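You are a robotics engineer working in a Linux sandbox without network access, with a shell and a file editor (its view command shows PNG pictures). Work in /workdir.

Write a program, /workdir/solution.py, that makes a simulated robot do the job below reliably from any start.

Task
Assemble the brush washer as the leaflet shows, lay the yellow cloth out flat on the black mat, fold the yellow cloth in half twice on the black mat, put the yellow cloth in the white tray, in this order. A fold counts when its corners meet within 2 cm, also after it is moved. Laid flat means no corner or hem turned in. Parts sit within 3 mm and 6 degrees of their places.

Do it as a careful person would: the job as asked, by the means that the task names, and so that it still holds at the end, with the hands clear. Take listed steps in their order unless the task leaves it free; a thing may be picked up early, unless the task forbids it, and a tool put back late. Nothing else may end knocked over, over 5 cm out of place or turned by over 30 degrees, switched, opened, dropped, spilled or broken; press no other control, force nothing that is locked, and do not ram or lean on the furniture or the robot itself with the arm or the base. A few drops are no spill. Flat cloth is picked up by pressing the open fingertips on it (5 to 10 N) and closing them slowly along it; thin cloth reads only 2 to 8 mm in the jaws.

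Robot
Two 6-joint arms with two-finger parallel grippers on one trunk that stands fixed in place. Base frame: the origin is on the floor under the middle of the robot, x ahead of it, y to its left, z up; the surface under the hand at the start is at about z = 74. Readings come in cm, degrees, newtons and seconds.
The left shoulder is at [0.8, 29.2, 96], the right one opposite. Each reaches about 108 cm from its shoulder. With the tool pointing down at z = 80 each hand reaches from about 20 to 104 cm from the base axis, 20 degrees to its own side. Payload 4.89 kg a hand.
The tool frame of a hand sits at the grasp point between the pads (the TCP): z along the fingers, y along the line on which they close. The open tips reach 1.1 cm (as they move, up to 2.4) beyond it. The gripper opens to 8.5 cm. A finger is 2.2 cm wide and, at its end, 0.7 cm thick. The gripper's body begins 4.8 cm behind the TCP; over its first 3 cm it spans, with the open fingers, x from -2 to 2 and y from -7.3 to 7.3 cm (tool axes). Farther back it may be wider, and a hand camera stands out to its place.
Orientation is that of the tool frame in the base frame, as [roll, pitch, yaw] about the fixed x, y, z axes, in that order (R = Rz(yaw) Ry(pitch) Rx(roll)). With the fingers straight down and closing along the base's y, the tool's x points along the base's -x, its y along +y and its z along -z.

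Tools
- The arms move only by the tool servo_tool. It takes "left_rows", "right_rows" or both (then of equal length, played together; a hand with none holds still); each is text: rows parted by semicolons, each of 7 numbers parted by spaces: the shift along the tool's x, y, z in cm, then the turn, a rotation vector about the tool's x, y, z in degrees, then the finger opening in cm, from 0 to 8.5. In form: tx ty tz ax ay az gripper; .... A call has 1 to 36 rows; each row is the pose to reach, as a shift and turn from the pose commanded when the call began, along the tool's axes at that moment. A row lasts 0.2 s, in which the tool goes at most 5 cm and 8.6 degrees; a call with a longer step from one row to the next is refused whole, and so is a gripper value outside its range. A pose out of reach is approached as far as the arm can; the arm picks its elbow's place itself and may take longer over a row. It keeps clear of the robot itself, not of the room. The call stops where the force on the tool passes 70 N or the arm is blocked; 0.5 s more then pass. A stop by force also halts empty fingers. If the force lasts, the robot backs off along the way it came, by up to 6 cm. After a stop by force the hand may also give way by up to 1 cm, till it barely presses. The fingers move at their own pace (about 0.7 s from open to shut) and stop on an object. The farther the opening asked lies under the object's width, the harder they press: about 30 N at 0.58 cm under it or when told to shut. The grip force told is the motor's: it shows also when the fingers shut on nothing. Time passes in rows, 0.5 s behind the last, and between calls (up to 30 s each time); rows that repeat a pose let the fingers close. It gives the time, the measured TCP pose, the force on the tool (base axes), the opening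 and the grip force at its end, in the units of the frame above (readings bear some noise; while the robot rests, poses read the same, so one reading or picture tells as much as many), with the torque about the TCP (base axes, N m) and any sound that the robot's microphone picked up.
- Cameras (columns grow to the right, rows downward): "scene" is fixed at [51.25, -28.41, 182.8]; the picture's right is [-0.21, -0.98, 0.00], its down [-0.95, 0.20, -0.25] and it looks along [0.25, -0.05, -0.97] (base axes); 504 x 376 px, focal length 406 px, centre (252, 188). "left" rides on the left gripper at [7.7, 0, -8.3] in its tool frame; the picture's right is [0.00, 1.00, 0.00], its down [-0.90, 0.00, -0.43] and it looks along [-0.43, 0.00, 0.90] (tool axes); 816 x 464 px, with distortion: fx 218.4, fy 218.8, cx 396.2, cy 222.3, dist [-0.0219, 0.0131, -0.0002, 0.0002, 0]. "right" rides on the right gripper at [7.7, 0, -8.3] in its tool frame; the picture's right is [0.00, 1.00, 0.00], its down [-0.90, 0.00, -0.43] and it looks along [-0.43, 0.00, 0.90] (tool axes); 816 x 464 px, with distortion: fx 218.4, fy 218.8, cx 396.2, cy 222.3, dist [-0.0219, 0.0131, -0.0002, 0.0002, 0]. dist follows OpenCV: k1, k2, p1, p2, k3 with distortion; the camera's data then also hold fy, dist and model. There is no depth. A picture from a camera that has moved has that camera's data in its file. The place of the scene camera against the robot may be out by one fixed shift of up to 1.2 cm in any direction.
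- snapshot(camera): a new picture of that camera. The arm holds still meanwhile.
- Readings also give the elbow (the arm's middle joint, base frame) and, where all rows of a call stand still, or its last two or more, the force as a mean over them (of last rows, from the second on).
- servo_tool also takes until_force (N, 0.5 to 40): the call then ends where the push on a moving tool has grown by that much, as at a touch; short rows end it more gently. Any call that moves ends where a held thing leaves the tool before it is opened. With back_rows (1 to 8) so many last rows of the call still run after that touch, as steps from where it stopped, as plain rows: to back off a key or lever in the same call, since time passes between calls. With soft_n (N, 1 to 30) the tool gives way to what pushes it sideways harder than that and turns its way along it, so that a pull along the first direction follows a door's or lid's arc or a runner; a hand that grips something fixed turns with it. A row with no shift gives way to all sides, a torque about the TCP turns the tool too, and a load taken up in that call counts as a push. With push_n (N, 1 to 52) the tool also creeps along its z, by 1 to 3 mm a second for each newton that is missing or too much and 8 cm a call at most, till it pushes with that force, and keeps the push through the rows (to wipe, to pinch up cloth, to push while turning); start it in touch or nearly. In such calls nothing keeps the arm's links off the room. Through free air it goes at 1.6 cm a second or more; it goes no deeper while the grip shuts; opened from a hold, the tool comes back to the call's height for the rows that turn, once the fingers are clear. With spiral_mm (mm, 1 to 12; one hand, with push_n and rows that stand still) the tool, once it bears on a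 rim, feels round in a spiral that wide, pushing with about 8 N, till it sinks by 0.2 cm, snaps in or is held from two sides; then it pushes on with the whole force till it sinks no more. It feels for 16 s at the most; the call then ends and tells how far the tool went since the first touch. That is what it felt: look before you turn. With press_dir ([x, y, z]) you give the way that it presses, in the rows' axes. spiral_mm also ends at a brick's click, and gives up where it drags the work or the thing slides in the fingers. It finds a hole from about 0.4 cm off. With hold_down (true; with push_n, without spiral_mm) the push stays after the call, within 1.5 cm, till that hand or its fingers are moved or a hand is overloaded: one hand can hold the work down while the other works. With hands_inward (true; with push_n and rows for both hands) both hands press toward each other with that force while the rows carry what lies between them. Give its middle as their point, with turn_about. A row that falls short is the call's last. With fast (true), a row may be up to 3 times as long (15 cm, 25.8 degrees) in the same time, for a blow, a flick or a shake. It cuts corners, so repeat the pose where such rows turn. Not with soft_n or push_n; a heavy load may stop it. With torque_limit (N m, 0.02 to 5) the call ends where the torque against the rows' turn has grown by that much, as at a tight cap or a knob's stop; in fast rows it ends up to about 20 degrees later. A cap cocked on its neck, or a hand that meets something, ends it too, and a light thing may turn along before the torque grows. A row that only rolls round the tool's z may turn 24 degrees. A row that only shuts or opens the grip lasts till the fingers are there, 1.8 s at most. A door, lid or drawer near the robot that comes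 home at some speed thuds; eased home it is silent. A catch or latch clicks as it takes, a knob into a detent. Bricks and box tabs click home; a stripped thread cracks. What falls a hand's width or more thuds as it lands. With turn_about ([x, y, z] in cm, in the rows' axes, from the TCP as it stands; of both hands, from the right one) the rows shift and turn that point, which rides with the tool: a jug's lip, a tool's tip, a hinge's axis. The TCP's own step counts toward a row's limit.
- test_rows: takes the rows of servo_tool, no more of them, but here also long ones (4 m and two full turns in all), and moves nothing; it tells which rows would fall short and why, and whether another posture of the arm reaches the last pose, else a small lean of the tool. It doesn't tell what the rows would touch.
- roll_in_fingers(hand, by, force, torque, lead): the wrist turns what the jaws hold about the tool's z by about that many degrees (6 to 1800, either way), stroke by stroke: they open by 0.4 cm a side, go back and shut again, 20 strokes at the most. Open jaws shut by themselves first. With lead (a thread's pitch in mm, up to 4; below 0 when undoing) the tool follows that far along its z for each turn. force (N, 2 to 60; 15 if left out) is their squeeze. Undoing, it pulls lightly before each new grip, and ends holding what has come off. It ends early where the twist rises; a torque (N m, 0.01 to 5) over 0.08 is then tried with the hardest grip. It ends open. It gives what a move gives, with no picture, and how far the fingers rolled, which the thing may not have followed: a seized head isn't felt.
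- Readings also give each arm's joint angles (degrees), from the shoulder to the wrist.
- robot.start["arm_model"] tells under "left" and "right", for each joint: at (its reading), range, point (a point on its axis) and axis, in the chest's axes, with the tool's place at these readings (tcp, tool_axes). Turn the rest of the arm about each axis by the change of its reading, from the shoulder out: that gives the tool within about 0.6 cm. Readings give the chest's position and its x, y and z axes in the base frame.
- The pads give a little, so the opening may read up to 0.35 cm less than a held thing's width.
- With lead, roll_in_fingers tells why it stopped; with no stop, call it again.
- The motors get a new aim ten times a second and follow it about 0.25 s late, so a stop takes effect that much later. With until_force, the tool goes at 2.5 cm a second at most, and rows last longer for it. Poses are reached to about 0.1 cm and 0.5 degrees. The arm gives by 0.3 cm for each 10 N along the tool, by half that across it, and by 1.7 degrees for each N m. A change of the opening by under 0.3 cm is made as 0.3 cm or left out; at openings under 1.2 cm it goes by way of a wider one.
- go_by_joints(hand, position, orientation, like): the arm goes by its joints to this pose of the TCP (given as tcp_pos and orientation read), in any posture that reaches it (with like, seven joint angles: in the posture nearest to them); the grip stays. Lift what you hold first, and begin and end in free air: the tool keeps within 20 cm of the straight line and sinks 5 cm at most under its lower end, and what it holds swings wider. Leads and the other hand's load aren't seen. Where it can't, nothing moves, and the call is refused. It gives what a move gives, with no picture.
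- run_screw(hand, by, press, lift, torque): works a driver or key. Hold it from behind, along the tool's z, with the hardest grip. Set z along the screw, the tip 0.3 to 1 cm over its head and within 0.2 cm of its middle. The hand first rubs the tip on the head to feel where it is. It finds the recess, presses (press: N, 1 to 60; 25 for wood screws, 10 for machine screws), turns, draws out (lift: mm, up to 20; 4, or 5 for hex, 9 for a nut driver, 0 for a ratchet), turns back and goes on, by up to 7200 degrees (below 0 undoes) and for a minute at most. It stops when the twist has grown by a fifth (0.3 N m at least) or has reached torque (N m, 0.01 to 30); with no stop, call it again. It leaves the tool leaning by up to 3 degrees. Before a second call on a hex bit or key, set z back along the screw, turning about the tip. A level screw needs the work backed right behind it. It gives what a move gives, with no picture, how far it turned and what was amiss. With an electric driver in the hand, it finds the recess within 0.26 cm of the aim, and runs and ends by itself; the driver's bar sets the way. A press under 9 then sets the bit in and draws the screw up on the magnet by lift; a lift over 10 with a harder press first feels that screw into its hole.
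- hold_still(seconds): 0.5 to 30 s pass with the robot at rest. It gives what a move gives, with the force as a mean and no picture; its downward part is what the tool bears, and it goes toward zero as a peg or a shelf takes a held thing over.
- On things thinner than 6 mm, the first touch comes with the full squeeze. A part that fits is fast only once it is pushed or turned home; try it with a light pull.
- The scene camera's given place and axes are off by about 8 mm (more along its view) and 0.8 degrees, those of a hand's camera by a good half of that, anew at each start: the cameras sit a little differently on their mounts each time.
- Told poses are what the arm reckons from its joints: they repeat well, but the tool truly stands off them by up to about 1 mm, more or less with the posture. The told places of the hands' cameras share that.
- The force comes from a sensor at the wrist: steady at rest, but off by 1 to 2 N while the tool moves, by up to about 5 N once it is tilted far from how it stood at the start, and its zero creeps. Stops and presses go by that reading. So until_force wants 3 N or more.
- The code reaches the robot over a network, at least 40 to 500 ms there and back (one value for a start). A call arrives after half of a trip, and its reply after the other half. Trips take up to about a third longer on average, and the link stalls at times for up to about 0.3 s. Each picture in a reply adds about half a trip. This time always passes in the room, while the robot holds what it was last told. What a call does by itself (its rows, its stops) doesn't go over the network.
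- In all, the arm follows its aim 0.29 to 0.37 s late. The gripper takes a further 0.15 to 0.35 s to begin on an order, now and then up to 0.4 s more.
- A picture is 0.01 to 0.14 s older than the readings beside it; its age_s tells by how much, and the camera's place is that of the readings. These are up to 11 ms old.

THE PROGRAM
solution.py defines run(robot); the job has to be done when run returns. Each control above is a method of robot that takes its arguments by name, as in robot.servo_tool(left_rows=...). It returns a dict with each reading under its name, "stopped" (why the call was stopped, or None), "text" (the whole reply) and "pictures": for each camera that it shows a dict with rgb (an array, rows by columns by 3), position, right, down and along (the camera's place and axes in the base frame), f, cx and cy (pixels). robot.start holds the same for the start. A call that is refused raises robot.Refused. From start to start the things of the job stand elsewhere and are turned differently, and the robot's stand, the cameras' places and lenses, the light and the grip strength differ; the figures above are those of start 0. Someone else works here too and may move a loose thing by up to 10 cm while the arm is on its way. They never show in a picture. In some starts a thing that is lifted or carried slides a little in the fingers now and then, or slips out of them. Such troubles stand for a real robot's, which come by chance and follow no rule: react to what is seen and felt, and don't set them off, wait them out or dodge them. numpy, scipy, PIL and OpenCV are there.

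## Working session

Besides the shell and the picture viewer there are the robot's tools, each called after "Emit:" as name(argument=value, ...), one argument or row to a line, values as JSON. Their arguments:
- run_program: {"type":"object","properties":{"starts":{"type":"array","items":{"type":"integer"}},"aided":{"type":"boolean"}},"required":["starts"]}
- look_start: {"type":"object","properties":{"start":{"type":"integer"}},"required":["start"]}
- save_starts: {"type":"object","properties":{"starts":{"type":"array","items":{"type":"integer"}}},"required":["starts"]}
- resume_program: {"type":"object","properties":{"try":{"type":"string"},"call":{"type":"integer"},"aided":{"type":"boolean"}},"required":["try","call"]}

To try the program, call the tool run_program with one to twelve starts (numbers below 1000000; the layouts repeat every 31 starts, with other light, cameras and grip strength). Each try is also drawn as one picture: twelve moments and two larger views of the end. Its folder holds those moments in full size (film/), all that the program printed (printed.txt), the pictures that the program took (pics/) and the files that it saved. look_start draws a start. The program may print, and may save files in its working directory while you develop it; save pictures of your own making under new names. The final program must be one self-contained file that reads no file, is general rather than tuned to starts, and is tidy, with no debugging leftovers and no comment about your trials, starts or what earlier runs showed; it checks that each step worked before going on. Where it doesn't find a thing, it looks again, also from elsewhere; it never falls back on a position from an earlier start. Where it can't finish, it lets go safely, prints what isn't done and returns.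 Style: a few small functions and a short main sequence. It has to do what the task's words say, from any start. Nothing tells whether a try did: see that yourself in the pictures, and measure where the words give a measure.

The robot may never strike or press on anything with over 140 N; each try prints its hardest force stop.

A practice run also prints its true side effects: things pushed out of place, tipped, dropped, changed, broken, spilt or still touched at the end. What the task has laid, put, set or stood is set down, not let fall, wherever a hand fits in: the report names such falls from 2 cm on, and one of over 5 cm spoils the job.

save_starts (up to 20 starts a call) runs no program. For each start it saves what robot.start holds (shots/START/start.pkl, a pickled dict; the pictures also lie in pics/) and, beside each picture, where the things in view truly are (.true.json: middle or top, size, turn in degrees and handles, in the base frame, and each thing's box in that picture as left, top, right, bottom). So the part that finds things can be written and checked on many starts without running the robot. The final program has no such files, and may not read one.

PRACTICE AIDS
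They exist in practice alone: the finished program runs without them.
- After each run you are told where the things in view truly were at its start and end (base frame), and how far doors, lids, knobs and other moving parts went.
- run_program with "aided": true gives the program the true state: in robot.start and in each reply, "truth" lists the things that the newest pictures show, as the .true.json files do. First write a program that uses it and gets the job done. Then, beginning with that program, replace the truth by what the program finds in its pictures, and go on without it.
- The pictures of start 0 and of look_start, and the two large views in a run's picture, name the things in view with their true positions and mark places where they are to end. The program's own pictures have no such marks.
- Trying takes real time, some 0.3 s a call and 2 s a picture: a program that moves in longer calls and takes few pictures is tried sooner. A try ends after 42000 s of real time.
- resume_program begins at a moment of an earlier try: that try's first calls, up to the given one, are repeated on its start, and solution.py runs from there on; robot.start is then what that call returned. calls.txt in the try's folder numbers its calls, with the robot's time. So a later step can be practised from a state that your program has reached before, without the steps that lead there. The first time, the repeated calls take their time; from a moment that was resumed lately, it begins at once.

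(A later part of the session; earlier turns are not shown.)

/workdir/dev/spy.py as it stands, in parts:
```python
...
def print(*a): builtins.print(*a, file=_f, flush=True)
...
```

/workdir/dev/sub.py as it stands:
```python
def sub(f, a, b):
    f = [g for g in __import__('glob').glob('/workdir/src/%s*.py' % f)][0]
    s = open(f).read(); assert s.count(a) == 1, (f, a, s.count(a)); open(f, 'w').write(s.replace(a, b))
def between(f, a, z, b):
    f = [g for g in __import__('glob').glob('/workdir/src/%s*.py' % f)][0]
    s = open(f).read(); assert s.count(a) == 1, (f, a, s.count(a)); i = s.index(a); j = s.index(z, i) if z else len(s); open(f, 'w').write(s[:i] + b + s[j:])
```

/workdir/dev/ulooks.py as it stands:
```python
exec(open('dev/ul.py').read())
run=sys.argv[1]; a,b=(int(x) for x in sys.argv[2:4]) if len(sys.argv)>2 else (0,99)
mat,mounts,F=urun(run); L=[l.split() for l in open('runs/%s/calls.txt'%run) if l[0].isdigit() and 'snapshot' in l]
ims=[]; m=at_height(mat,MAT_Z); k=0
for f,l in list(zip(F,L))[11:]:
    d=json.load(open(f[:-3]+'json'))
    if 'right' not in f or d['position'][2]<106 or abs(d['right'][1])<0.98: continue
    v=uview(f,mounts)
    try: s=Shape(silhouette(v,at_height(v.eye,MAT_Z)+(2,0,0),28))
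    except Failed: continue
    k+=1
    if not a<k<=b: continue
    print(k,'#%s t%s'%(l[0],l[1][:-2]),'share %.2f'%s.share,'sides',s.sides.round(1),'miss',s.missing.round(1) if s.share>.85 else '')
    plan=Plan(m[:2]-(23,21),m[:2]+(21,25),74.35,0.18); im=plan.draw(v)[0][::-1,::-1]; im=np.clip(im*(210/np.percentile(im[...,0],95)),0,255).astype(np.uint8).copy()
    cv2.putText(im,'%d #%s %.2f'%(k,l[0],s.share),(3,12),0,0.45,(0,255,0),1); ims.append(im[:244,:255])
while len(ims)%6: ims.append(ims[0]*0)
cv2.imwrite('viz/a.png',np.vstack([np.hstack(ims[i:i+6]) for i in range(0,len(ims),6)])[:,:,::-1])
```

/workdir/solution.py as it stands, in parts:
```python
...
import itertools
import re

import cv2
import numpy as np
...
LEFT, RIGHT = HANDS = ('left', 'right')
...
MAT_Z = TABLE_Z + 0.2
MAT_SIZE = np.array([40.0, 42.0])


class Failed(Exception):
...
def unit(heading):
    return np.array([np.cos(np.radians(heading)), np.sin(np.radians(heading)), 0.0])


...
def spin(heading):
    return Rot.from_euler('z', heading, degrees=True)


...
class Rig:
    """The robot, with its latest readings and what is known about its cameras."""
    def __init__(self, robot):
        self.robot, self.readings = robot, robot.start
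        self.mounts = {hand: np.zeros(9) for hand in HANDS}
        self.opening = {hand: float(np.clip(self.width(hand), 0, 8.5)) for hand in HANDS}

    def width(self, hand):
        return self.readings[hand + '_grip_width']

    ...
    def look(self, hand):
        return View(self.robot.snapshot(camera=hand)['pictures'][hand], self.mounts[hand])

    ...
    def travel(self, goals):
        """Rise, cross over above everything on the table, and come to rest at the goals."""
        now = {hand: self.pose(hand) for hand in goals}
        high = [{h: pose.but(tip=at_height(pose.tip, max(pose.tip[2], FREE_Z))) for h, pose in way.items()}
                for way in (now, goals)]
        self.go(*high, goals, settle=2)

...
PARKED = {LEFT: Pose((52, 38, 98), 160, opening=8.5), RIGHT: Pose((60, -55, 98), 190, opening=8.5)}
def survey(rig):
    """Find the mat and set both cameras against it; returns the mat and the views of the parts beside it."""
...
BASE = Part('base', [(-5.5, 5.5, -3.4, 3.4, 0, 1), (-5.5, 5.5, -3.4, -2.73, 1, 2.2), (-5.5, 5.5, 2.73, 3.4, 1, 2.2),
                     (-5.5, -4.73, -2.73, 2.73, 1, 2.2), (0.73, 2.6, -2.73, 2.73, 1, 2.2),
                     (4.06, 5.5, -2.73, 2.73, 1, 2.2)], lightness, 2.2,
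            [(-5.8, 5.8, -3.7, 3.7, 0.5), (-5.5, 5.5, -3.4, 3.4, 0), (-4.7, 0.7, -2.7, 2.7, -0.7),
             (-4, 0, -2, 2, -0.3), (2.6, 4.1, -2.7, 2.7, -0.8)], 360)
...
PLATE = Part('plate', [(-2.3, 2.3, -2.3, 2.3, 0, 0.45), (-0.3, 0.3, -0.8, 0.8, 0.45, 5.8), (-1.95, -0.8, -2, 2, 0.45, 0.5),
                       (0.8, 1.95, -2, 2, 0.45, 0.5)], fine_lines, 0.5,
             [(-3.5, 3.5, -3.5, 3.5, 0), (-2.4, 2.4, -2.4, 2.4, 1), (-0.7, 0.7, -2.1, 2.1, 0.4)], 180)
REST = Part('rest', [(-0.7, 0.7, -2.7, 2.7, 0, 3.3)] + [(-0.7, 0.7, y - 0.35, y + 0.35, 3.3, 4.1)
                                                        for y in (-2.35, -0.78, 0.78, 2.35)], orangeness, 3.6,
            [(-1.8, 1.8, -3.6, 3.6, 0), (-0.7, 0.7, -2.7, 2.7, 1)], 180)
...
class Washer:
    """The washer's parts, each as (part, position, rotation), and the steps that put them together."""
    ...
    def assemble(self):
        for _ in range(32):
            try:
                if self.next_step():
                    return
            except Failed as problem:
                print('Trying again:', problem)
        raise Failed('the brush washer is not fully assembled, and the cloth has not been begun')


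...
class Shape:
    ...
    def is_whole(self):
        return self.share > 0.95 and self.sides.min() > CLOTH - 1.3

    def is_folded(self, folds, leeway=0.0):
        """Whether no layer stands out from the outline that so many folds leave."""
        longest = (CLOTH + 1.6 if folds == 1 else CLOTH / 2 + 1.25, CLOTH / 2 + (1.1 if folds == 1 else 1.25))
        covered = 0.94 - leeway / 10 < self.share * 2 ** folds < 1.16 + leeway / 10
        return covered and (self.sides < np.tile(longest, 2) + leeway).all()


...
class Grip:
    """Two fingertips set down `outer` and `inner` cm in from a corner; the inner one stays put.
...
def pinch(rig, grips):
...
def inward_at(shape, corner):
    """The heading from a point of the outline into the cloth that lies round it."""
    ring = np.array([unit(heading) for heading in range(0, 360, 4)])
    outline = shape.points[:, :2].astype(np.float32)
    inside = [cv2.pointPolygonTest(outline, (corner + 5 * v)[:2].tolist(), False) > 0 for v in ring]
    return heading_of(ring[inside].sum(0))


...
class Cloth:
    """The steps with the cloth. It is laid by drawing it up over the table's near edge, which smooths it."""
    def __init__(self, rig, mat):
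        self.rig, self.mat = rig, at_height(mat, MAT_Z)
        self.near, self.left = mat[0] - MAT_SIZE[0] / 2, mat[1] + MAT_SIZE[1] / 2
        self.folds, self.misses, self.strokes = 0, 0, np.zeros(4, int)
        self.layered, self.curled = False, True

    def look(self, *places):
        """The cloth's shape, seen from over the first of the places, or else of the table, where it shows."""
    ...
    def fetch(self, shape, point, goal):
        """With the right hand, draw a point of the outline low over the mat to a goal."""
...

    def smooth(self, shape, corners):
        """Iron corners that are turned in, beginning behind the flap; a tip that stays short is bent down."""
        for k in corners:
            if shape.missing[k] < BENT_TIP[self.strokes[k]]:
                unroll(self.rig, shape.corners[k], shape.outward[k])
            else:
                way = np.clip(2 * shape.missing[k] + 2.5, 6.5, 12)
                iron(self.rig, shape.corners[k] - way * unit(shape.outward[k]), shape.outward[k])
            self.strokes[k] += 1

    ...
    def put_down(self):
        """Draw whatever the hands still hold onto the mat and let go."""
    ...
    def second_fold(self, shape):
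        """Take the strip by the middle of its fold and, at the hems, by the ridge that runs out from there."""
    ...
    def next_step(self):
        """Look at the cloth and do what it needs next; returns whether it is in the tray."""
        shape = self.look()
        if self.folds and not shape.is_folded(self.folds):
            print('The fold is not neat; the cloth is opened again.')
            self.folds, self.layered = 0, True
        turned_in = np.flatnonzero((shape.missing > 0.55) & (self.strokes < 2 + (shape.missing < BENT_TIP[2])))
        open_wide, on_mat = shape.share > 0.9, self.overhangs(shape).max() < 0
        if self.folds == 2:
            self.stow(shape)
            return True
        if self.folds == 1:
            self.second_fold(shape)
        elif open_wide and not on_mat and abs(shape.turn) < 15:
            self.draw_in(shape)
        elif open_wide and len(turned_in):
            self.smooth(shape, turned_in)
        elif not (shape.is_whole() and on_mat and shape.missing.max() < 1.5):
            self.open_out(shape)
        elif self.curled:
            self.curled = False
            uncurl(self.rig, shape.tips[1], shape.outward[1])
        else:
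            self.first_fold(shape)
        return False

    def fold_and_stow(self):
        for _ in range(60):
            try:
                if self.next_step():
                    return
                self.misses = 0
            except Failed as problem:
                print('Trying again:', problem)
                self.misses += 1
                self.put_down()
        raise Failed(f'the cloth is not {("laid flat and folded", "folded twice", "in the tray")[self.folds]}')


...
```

```bash
cd /workdir && python3 dev/ulooks.py 039_start134 0 60; grep -n -A8 'def extreme' src/40_cloth_vision.py; grep -n -A70 'class Shape' src/40_cloth_vision.py
```

```text
1 #96 t231 share 0.32 sides [22.1 19.2  9.5 25.1] miss 
2 #120 t292 share 1.01 sides [29.5 29.7 29.5 29.6] miss [0.  0.4 1.8 1.5]
3 #132 t321 share 1.02 sides [29.5 29.6 29.5 29.6] miss [ 0.1  0.4 -0.2  0.6]
4 #138 t336 share 1.03 sides [29.9 29.6 29.8 29.7] miss [ 0.1  0.4 -0.1  0.6]
5 #144 t352 share 1.02 sides [29.6 29.6 29.9 29.7] miss [-0.   0.4  0.1  0.7]
6 #154 t370 share 1.03 sides [29.8 29.9 29.8 29.4] miss [-0.1  0.7 -0.   0.8]
7 #161 t386 share 1.03 sides [29.9 29.7 29.6 29.6] miss [ 0.1  0.3 -0.1  0.8]
8 #177 t429 share 0.52 sides [29.8 14.8 29.8 14.9] miss 
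9 #206 t494 share 0.45 sides [24.5 14.9 27.3 15. ] miss 
10 #232 t557 share 0.62 sides [26.7 27.9 35.7 11. ] miss 
11 #246 t584 share 0.62 sides [27.4 24.2 31.5 13.5] miss 
12 #270 t645 share 0.76 sides [30.2 34.1 33.7 12.9] miss 
13 #310 t732 share 0.41 sides [ 9.7 30.2 17.  25.3] miss 
14 #312 t734 share 0.42 sides [ 9.8 31.7 18.  24.6] miss 
15 #326 t761 share 0.57 sides [25.  27.  13.6 26.9] miss 
16 #352 t822 share 0.73 sides [25.5 29.1 19.1 30.2] miss 
17 #369 t867 share 0.97 sides [28.6 27.9 30.7 29.6] miss [0.4 0.3 3.7 0.4]
18 #371 t869 share 0.96 sides [28.5 27.8 30.7 29.6] miss [0.4 0.3 3.6 0.5]
19 #378 t885 share 1.00 sides [29.4 28.1 29.8 30.4] miss [0.5 0.5 0.9 0.8]
20 #380 t888 share 1.01 sides [29.4 29.1 29.8 29.9] miss [0.6 0.5 1.2 0.3]
21 #386 t904 share 1.00 sides [29.6 28.  30.1 30.3] miss [0.5 0.4 1.  0.8]
22 #388 t906 share 1.02 sides [29.5 29.4 30.  29.6] miss [0.5 0.5 1.9 0.3]
23 #406 t952 share 1.02 sides [29.2 30.2 29.8 29.4] miss [ 0.2  1.6 -0.   1.2]
24 #418 t981 share 0.40 sides [ 2.  24.1 25.1 33.7] miss 
25 #434 t1011 share 0.41 sides [ 1.4 34.3 26.2 28.7] miss 
26 #453 t1063 share 0.41 sides [ 8.  19.7 30.3 23.7] miss 
27 #455 t1065 share 0.41 sides [ 9.4 18.1 30.2 24.1] miss 
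28 #470 t1094 share 0.41 sides [26.3 22.7  3.  33.7] miss 
29 #472 t1096 share 0.40 sides [26.2 23.   2.8 33.5] miss 
30 #496 t1157 share 0.94 sides [29.2 30.4 28.7 27. ] miss [0.1 1.1 0.2 3.2]
31 #508 t1186 share 0.98 sides [29.2 29.4 29.8 28.2] miss [-0.   0.7 -0.1  1.5]
32 #510 t1188 share 0.99 sides [29.3 29.3 29.7 28.6] miss [-0.1  0.8 -0.2  0.6]
33 #516 t1204 share 0.99 sides [29.4 29.8 29.6 28.5] miss [-0.1  0.6 -0.1  1.6]
34 #518 t1207 share 1.00 sides [29.5 29.7 29.5 28.8] miss [-0.1  0.6 -0.3  0.6]
35 #524 t1223 share 1.00 sides [29.3 29.8 29.5 28.8] miss [-0.1  0.5 -0.1  1.4]
36 #526 t1225 share 1.01 sides [29.5 29.8 29.4 28.9] miss [-0.   0.6 -0.1  0.6]
37 #528 t1227 share 1.00 sides [29.3 29.8 29.5 28.8] miss [-0.1  0.5 -0.1  1.4]
38 #530 t1230 share 1.01 sides [29.4 29.8 29.4 29. ] miss [-0.1  0.5 -0.2  0.6]
39 #536 t1247 share 0.98 sides [30.  29.7 29.8 26.7] miss [-0.3  1.1  0.2  0.5]
40 #538 t1249 share 0.98 sides [29.8 29.7 29.9 26.8] miss [-0.2  1.   0.2  0.4]
41 #556 t1294 share 1.02 sides [29.4 30.  29.5 29.9] miss [ 0.6 -0.   0.2  0.7]
42 #563 t1310 share 1.03 sides [29.4 30.1 29.6 29.6] miss [0.4 0.1 0.1 0.2]
43 #570 t1326 share 1.03 sides [29.4 30.  29.7 29.6] miss [ 0.6 -0.   0.1  0.3]
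44 #576 t1341 share 1.03 sides [29.7 30.1 29.6 29.6] miss [0.4 0.1 0.1 0.2]
45 #586 t1360 share 1.03 sides [29.6 29.8 29.7 29.8] miss [0.6 0.2 0.4 0.2]
46 #603 t1403 share 0.52 sides [29.9 14.7 29.5 15.3] miss 
47 #625 t1472 share 0.26 sides [15.2 14.9 14.9 14.9] miss 
48 #630 t1488 share 0.26 sides [15.2 15.2 14.9 14.4] miss 
49 #641 t1509 share 0.26 sides [15.  15.1 15.  14.7] miss 
50 #662 t1560 share 0.26 sides [15.  13.9 15.6 15.3] miss 
23:def extreme(points, heading):
24-    """The point of an outline that lies farthest toward a heading."""
25-    ahead = points @ unit(heading)
26-    tip = points[ahead > ahead.max() - 0.25].mean(0)
27-    return tip + (ahead.max() - tip @ unit(heading)) * unit(heading)
28-
29-
30-def straight_edge(points, start, end):
31-    """The line that fits the middle of the outline between two of its points, as (a, b, c) of ax + by + c = 0."""
41:class Shape:
42-    """The cloth from above: its `tips`, and the `corners` where its straight edges would meet.
43-
44-    Both run near left, near right, far right, far left; side k runs from corner k to the next.
45-    """
46-
47-    def __init__(self, points):
48-        flat = points[:, :2].astype(np.float32)
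49-        self.points, self.share = points, cv2.contourArea(flat) / CLOTH ** 2
50-        self.turn = wrap(cv2.minAreaRect(flat)[2], 90)
51-        self.outward = self.turn + np.array([135, 225, 315, 45])
52-        self.tips = np.array([extreme(points, heading) for heading in self.outward])
53-        edges = np.array([straight_edge(points, self.tips[k], self.tips[(k + 1) % 4]) for k in range(4)])
54-        self.corners = np.array([at_height(c / (c[2] + 1e-9), points[0, 2]) for c in np.cross(np.roll(edges, 1, 0), edges)])
55-        self.sides = np.linalg.norm(self.corners - np.roll(self.corners, -1, 0), axis=1)
56-        self.missing = np.array([(c - t) @ unit(h) for c, t, h in zip(self.corners, self.tips, self.outward)])
57-
58-    def beside(self, corner, distance, outward):
59-        """The outermost point of the side that faces outward, over a finger's width, at a distance from a corner."""
60-        along = unit(outward + 90) * np.sign(wrap(outward - self.outward[corner]))
61-        start = self.corners[corner] + distance * along
62-        edge = self.points[abs((self.points - start) @ along) < 1.1]
63-        return start + ((edge - start) @ unit(outward)).max() * unit(outward)
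64-
65-    def is_whole(self):
66-        return self.share > 0.95 and self.sides.min() > CLOTH - 1.3
67-
68-    def is_folded(self, folds, leeway=0.0):
69-        """Whether no layer stands out from the outline that so many folds leave."""
70-        longest = (CLOTH + 1.6 if folds == 1 else CLOTH / 2 + 1.25, CLOTH / 2 + (1.1 if folds == 1 else 1.25))
71-        covered = 0.94 - leeway / 10 < self.share * 2 ** folds < 1.16 + leeway / 10
72-        return covered and (self.sides < np.tile(longest, 2) + leeway).all()
73-
74-
75-def hem_of(view, point, axis):
76-    """For a strip that has a ridge along an axis: where its hems cross the axis, and how much length the ridge takes."""
77-    offsets = silhouette(view, point, 19, MAT_Z + 2 * LAYER) - point
78-    along, across = offsets @ unit(axis), offsets @ unit(axis + 90)
79-    hems = np.median([0, *along[(along < 3) & (abs(abs(across) - 5.5) < 1)]])
80-    ends = across[abs(along - hems - 3.5) < 0.5]
81-    return point + hems * unit(axis), CLOTH - (np.ptp(ends) if len(ends) else 0)
```

View /workdir/viz/a.png

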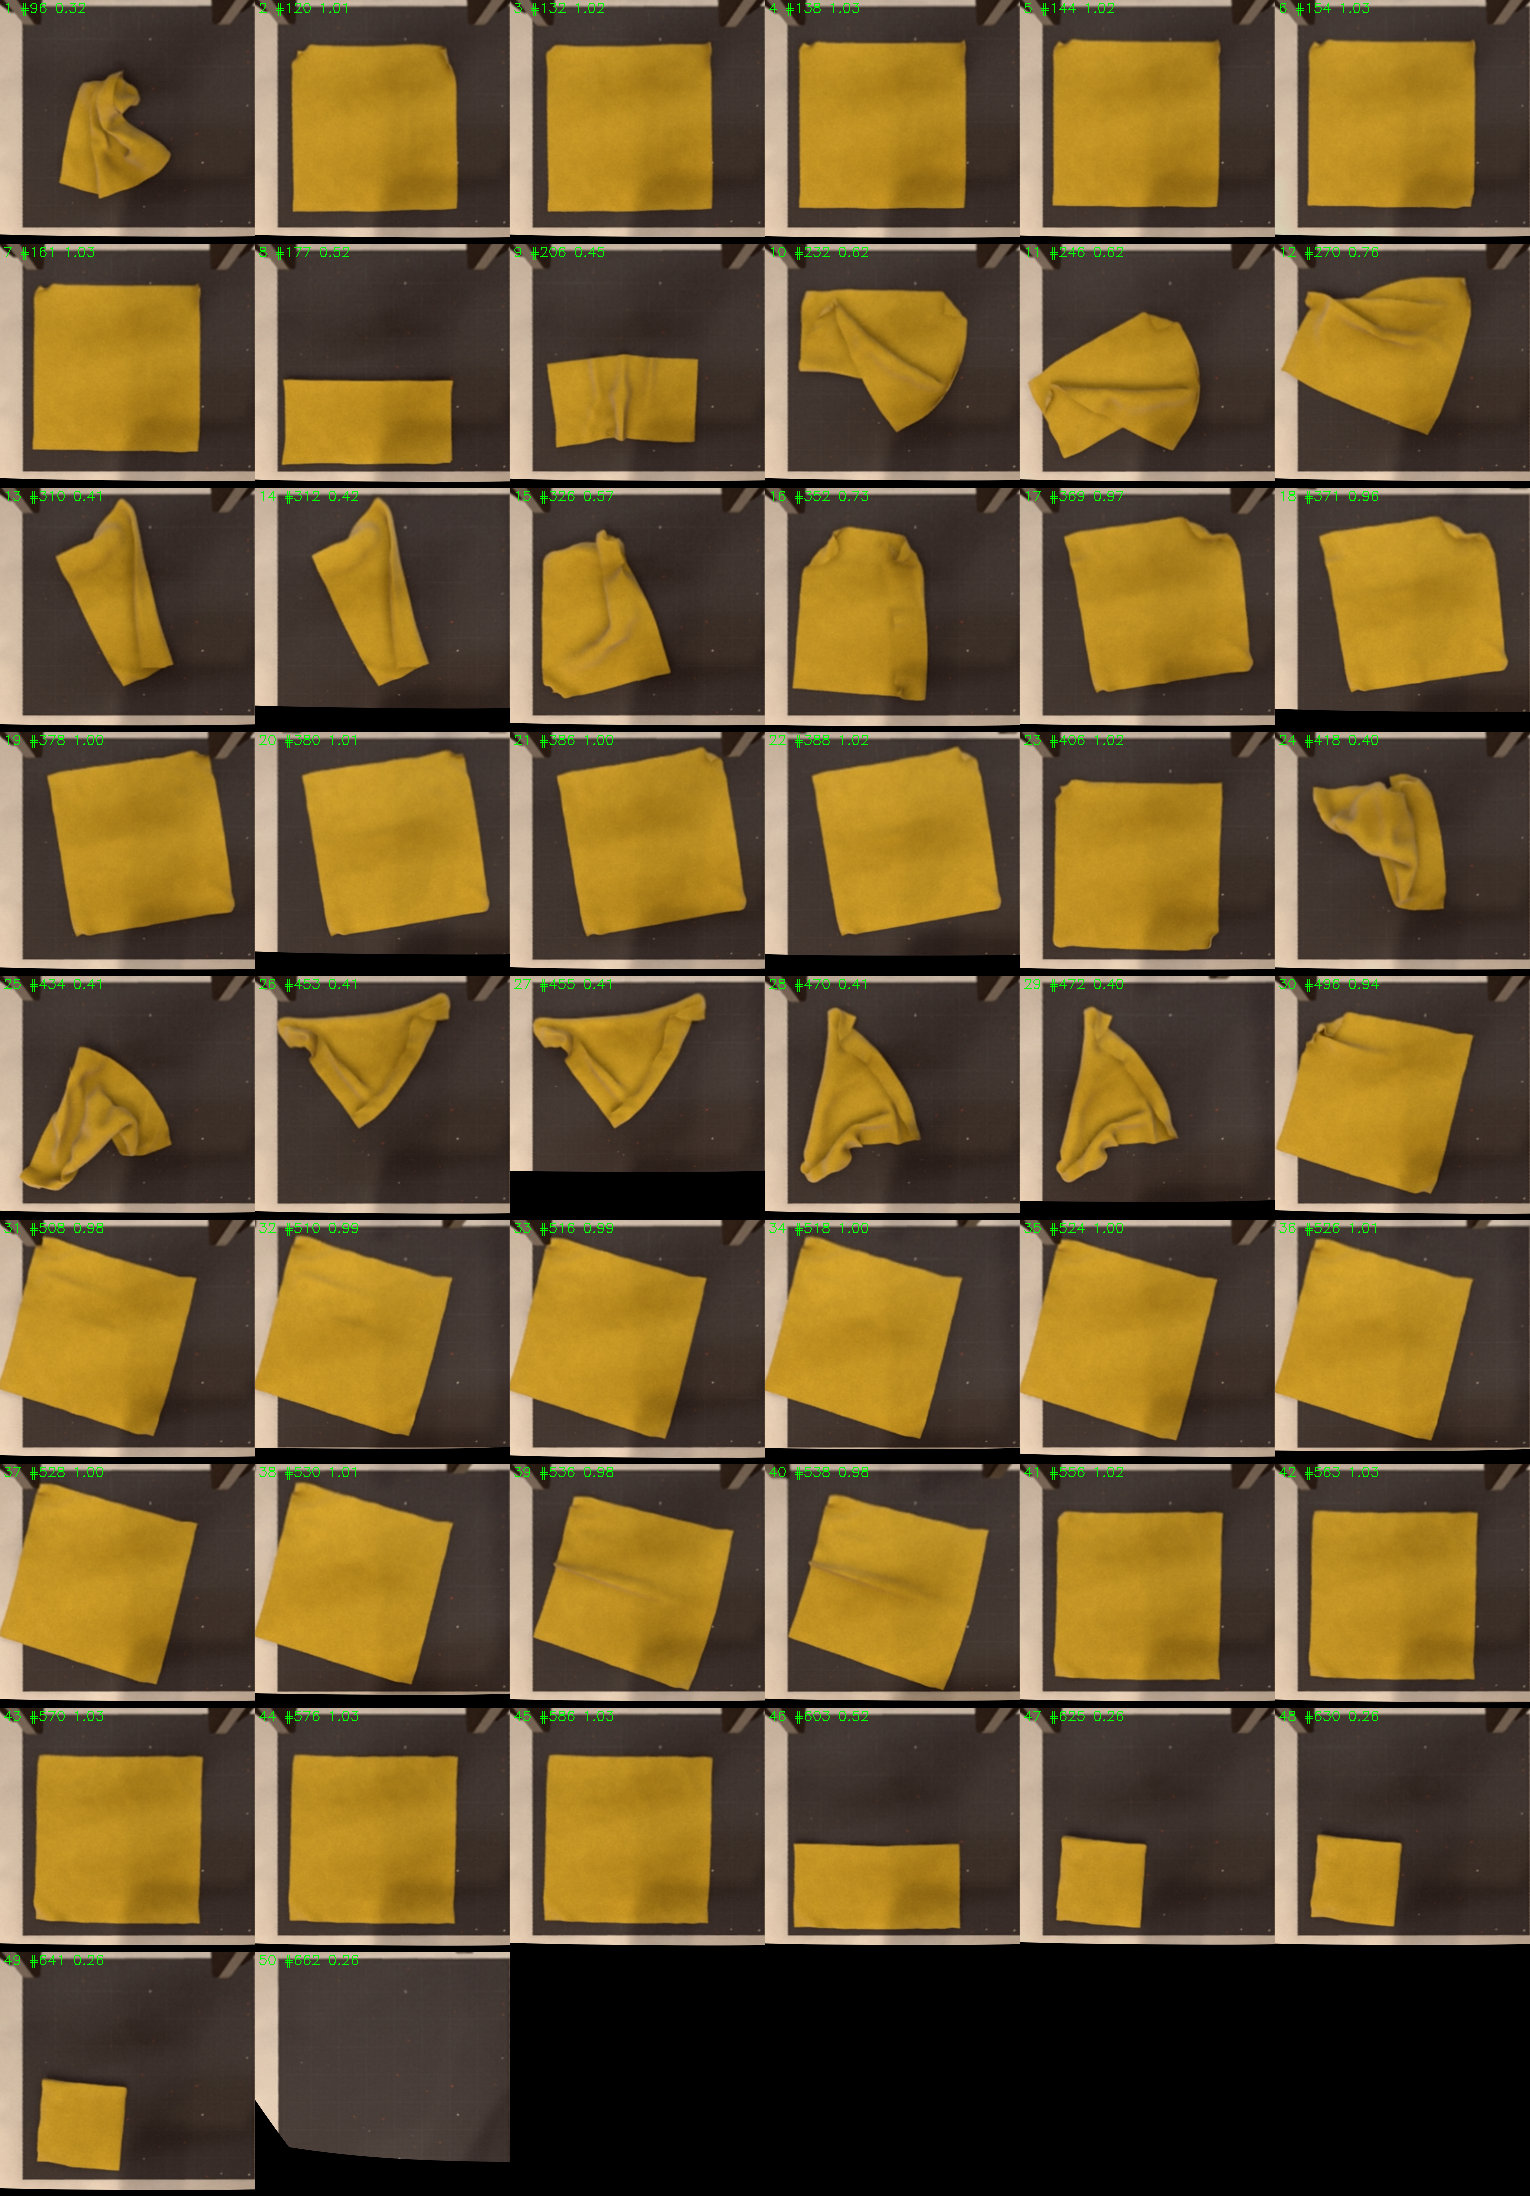

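```bash
cd /workdir && cat > /tmp/e.py <<'E'
exec(open('dev/sub.py').read())
sub('60','''        self.layered, self.curled = False, True

''','''        self.layered, self.curled, self.shifted = False, True, False

''')
sub('60','''    def smooth(self, shape, corners):''','''    def rearrange(self, shape):
        """Change how the cloth lies when a step keeps failing: by turns, shift one corner or lay it all afresh."""
        point = max(shape.points, key=lambda point: point @ unit(125) - 99 * (point[0] < self.near + 1))
        self.shifted = not self.shifted
        if self.shifted:
            return self.fetch(shape, point, (self.near + 6, self.left - 5))
        pinch(self.rig, {RIGHT: Grip(RIGHT, point, inward_at(shape, point), 230)})
        self.put_down()

    def smooth(self, shape, corners):''')
sub('60','''        if self.folds and not shape.is_folded(self.folds):
''','''        if self.folds and not shape.is_folded(self.folds) or self.folds == 1 and self.misses > 5:
''')
sub('60','''            self.second_fold(shape)
        elif open_wide and not on_mat''','''            self.second_fold(shape)
        elif self.misses % 4 == 3:
            self.rearrange(shape)
        elif open_wide and not on_mat''')
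E
python3 /tmp/e.py && cat src/*.py > solution.py && python3 -c "import solution" && diff dev/solution_039.py solution.py
cat > dev/expN.py <<'E'


_refit = Washer.refit
def _r(w, *a):
    r = _refit(w, *a); print('refit', r[1][0].name, round(float(r[0]), 2), r[1][1].round(2)); return r
Washer.refit = _r
_sight = Washer.sight
def _s(w, part, *a):
    r = _sight(w, part, *a); print('sight', part.name, r, w.things[part][1].round(2) if r else ''); return r
Washer.sight = _s
def run(robot):
    rig = Rig(robot)
    try:
        mat, views = survey(rig)
        if robot.start['time_s'] < 300:
            w = Washer(rig, mat, views)
            w.things = {BASE: (BASE, np.array([79.3, 4.1, 74.]), spin(175)), REST: (REST, np.array([69.2, .4, 74.]), spin(98))}
            w.base_ready = True; w.misses[PLATE] = 1; w.last_seen[PLATE] = np.array([80.5, 2.6, 83])
            w.assemble()
        else:
            c = Cloth(rig, mat); c.layered = True
            _n = c.next_step; n = [0]
            def step():
                n[0] += 1
                if n[0] > 1 and c.look().is_whole() or n[0] > 10: return True
                return _n()
            c.next_step = step
            c.fold_and_stow()
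    except Failed as problem:
        print('The job is not done:', problem)
    with contextlib.suppress(Failed):
        rig.travel(PARKED)
E
cat src/*.py dev/expN.py > solution.py
```

```text
515a516,529
> def find_perched(part, views, low, high, others):
>     """As find_part, but the part may also stand on the base or on the tank's rim, where only its edges tell."""
>     found = [find_part(part, views, low, high, others)]
>     for under, place, _ in (thing for thing in others if thing[0] in (BASE, TANK)):
>         reach = under.size[0] / 2
>         places = match_pattern(part, views, place - reach, place + reach, place[2] + under.face)
>         for (_, position, heading), turn in itertools.product(places, (0, 90)):
>             rotation = spin(heading + turn)
>             for span in (0.8, 0.3):
>                 support, contrast, position, rotation = fit_edges(part, views, position, rotation, span, others)
>             found.append(((support + contrast) / 2, position, rotation))
>     return max(found, key=lambda f: f[0])
> 
> 
604c618
<         find = find_posture if part in POSTURES else find_part
---
>         find = {BASE: find_part, PLATE: find_perched}.get(part, find_posture)
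684c698
<         above = grasp.but(tip=at_height(grasp.tip, TABLE_Z + 7.5))
---
>         above = grasp.but(tip=at_height(grasp.tip, max(TABLE_Z + 7.5, grasp.tip[2] + 3.5)))
1184c1198
<         self.layered, self.curled = False, True
---
>         self.layered, self.curled, self.shifted = False, True, False
1275a1290,1298
>     def rearrange(self, shape):
>         """Change how the cloth lies when a step keeps failing: by turns, shift one corner or lay it all afresh."""
>         point = max(shape.points, key=lambda point: point @ unit(125) - 99 * (point[0] < self.near + 1))
>         self.shifted = not self.shifted
>         if self.shifted:
>             return self.fetch(shape, point, (self.near + 6, self.left - 5))
>         pinch(self.rig, {RIGHT: Grip(RIGHT, point, inward_at(shape, point), 230)})
>         self.put_down()
> 
1422c1445
<         if self.folds and not shape.is_folded(self.folds):
---
>         if self.folds and not shape.is_folded(self.folds) or self.folds == 1 and self.misses > 5:
1431a1455,1456
>         elif self.misses % 4 == 3:
>             self.rearrange(shape)
```

Emit:
resume_program(
  try="039_start148",
  call=86,
)

```text
start 148: the program ran to its end; ended at 382 s after 73 calls; force stops 0; side effects: none; picture: runs/040_start148/film.png
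truly, at the start (base frame, cm): brush washer base middle [62.8, -8.1, 75.1], turned -179.0 degrees; rinsing tank middle [79.1, -2.5, 76.2], turned -82.0 degrees; scrubbing plate middle [69.9, 11.1, 76.9], turned 108.0 degrees; notched brush rest middle [69.4, 0.4, 76.0], turned 97.0 degrees; yellow cloth middle [79.3, -35.6, 76.0], its own corners [[78.9, -32.8, 74.6], [84.4, -36.6, 74.3], [73.1, -44.7, 74.3], [66.3, -28.5, 74.4]], 33% lying open; black mat top [78.8, -32.7, 74.2], turned -90.0 degrees; white tray top [81.8, -70.2, 74.4], turned -83.0 degrees
truly, at the end (base frame, cm): brush washer base middle [79.2, 4.1, 75.1], turned 175.0 degrees; rinsing tank middle [81.2, 3.9, 77.2], turned -95.0 degrees; scrubbing plate middle [81.1, 3.8, 78.3], turned 175.0 degrees; notched brush rest middle [75.9, 4.4, 77.2], turned 174.0 degrees; yellow cloth middle [79.3, -35.6, 76.0], its own corners [[78.9, -32.8, 74.6], [84.4, -36.6, 74.3], [73.1, -44.7, 74.3], [66.3, -28.5, 74.4]], 33% lying open; black mat top [78.8, -32.7, 74.2], turned -90.0 degrees; white tray top [81.8, -70.2, 74.4], turned -83.0 degrees; white tray middle [81.8, -70.2, 75.0], turned -83.0 degrees
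sight tank False 
sight rest True [69.14  0.32 74.  ]
sight base False 
sight plate False 
refit base 0.68 [79.32  4.05 74.  ]
refit base 0.68 [79.32  4.04 74.  ]
sight plate True [80.48  2.58 79.4 ]
refit base 0.9 [79.32  4.04 74.  ]
refit base 0.9 [79.32  4.05 74.  ]
refit plate 0.71 [80.48  2.58 79.4 ]
refit base 0.91 [79.32  4.02 74.  ]
refit base 0.93 [79.32  4.02 74.  ]
refit rest 0.76 [69.09  0.32 74.  ]
refit base 0.86 [79.24  4.02 74.  ]
refit base 0.86 [79.24  4.03 74.  ]
```

Emit:
resume_program(
  try="039_start136",
  call=152,
)

```text
start 136: the program ran to its end; ended at 549 s after 74 calls; force stops 0; side effects: none; picture: runs/041_start136/film.png
truly, at the start (base frame, cm): brush washer base middle [93.7, 2.5, 75.1], turned 41.0 degrees; rinsing tank middle [90.6, -9.9, 76.3], turned 65.0 degrees; scrubbing plate middle [75.7, 1.2, 76.9], turned -109.0 degrees; notched brush rest middle [70.2, -7.9, 76.0], turned -113.0 degrees; yellow cloth middle [82.4, -30.2, 75.9], its own corners [[82.5, -29.1, 74.3], [88.1, -33.1, 74.3], [73.4, -36.7, 74.3], [71.9, -20.5, 74.4]], 27% lying open; black mat top [78.8, -32.7, 74.2], turned -90.0 degrees; white tray top [80.5, -69.0, 74.4], turned -95.0 degrees
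truly, at the end (base frame, cm): brush washer base middle [68.0, 8.5, 75.1], turned 45.0 degrees; rinsing tank middle [66.6, 7.1, 77.2], turned 45.0 degrees; scrubbing plate middle [66.7, 7.1, 78.3], turned -135.0 degrees; notched brush rest middle [70.3, 10.9, 77.2], turned -135.0 degrees; yellow cloth middle [76.5, -28.4, 74.3], its own corners [[91.2, -42.7, 74.5], [91.0, -14.9, 75.5], [62.3, -14.2, 75.2], [61.8, -42.8, 74.3]], 98% lying open; black mat top [78.8, -32.7, 74.2], turned -90.0 degrees; white tray top [80.5, -69.0, 74.4], turned -95.0 degrees; white tray middle [80.5, -69.0, 75.0], turned -95.0 degrees
truly, parts that move: bottom right small parts cabinet drawer slides from 0 (shut) to 125 (open) mm: 0 at the start, 0 to 0 on the way, 0 at the end
Trying again: a hand fell short of its pose
Trying again: a hand fell short of its pose
Trying again: a hand fell short of its pose
```

```bash
cd /workdir && cat src/*.py > solution.py && cp solution.py dev/solution_042.py && python3 -c "import solution; print('ok')" && tail -12 solution.py && ls -ld --time-style=full-iso runs/039_* runs/040_* runs/041_* | awk '{print $7,$9}' && ls -l --time-style=full-iso runs/041_start136/pics | awk '{print $7,$9}' | sed -n '2p;$p'; uptime; nproc
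```

```text
ok


def run(robot):
    rig = Rig(robot)
    try:
        mat, views = survey(rig)
        Washer(rig, mat, views).assemble()
        Cloth(rig, mat).fold_and_stow()
    except Failed as problem:
        print('The job is not done:', problem)
    with contextlib.suppress(Failed):
        rig.travel(PARKED)
20:14:36.888056225 runs/039_start126
20:07:42.716074825 runs/039_start127
20:01:22.980091878 runs/039_start128
20:10:33.844067140 runs/039_start129
20:03:38.916085774 runs/039_start131
21:56:17.747782242 runs/039_start134
20:06:57.344076862 runs/039_start136
21:16:45.835888762 runs/039_start138
20:44:25.903975882 runs/039_start142
20:03:54.424085077 runs/039_start146
20:40:59.631985146 runs/039_start148
20:05:43.504080179 runs/039_start152
22:30:38.147689712 runs/040_start148
23:18:30.123560735 runs/041_start136
00:00:00.000000000 187_right.json
00:00:00.000000000 266_right.png
 00:22:56 up 2 days,  6:31,  0 users,  load average: 0.12, 0.04, 0.01
2
```

Emit:
save_starts(
  starts=[0],
)

```text
shots/0: start.pkl, pics/000_scene.true.json, pics/000_right.true.json, pics/000_left.true.json
```

```bash
cd /workdir && for d in runs/036_*; do echo $d $(grep '^[0-9]' $d/calls.txt | tail -1 | cut -d' ' -f1-2) $(stat -c %y $d | cut -c12-16); done; stat -c %y dev/solution_036.py
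```

```text
runs/036_start101 271 650.5 12:50
runs/036_start102 557 1267.2 14:46
runs/036_start108 268 718.7 12:56
runs/036_start110 297 713.6 12:51
runs/036_start112 695 1487.6 15:07
runs/036_start114 251 574.9 12:41
runs/036_start116 313 747.0 12:53
runs/036_start118 273 641.1 12:58
runs/036_start119 263 667.9 12:52
runs/036_start123 241 641.3 12:50
runs/036_start93 856 2624.0 13:59
runs/036_start94 233 579.8 12:45
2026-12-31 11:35:08.917086960 +0000
```

```bash
cd /workdir && python3 - <<'E'
s=open('dev/solution_042.py').read()
def sub(a,b):
    global s
    assert s.count(a)==1,a
    s=s.replace(a,b)
sub('import re\n','import re\nimport time\n')
sub('MAT_SIZE = np.array([40.0, 42.0])\n','MAT_SIZE = np.array([40.0, 42.0])\nPATIENCE = 7200  # seconds after which no further step is begun\n')
sub('''        self.robot, self.readings = robot, robot.start
''','''        self.robot, self.readings, self.begun = robot, robot.start, time.monotonic()
''')
sub('''    def width(self, hand):
''','''    def steps(self, most):
        return itertools.takewhile(lambda _: time.monotonic() < self.begun + PATIENCE, range(most))

    def width(self, hand):
''')
sub('for _ in range(32):','for _ in self.rig.steps(32):')
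sub('for _ in range(60):','for _ in self.rig.steps(60):')
open('solution.py','w').write(s)
E
python3 -c "
import solution as s
class R: start={'left_grip_width':8.5,'right_grip_width':8.5}
print(len(list(s.Rig(R()).steps(60))))" && diff dev/solution_042.py solution.py | grep -c '^>' && cp solution.py dev/solution_042_capped.py
```

```text
60
8
```

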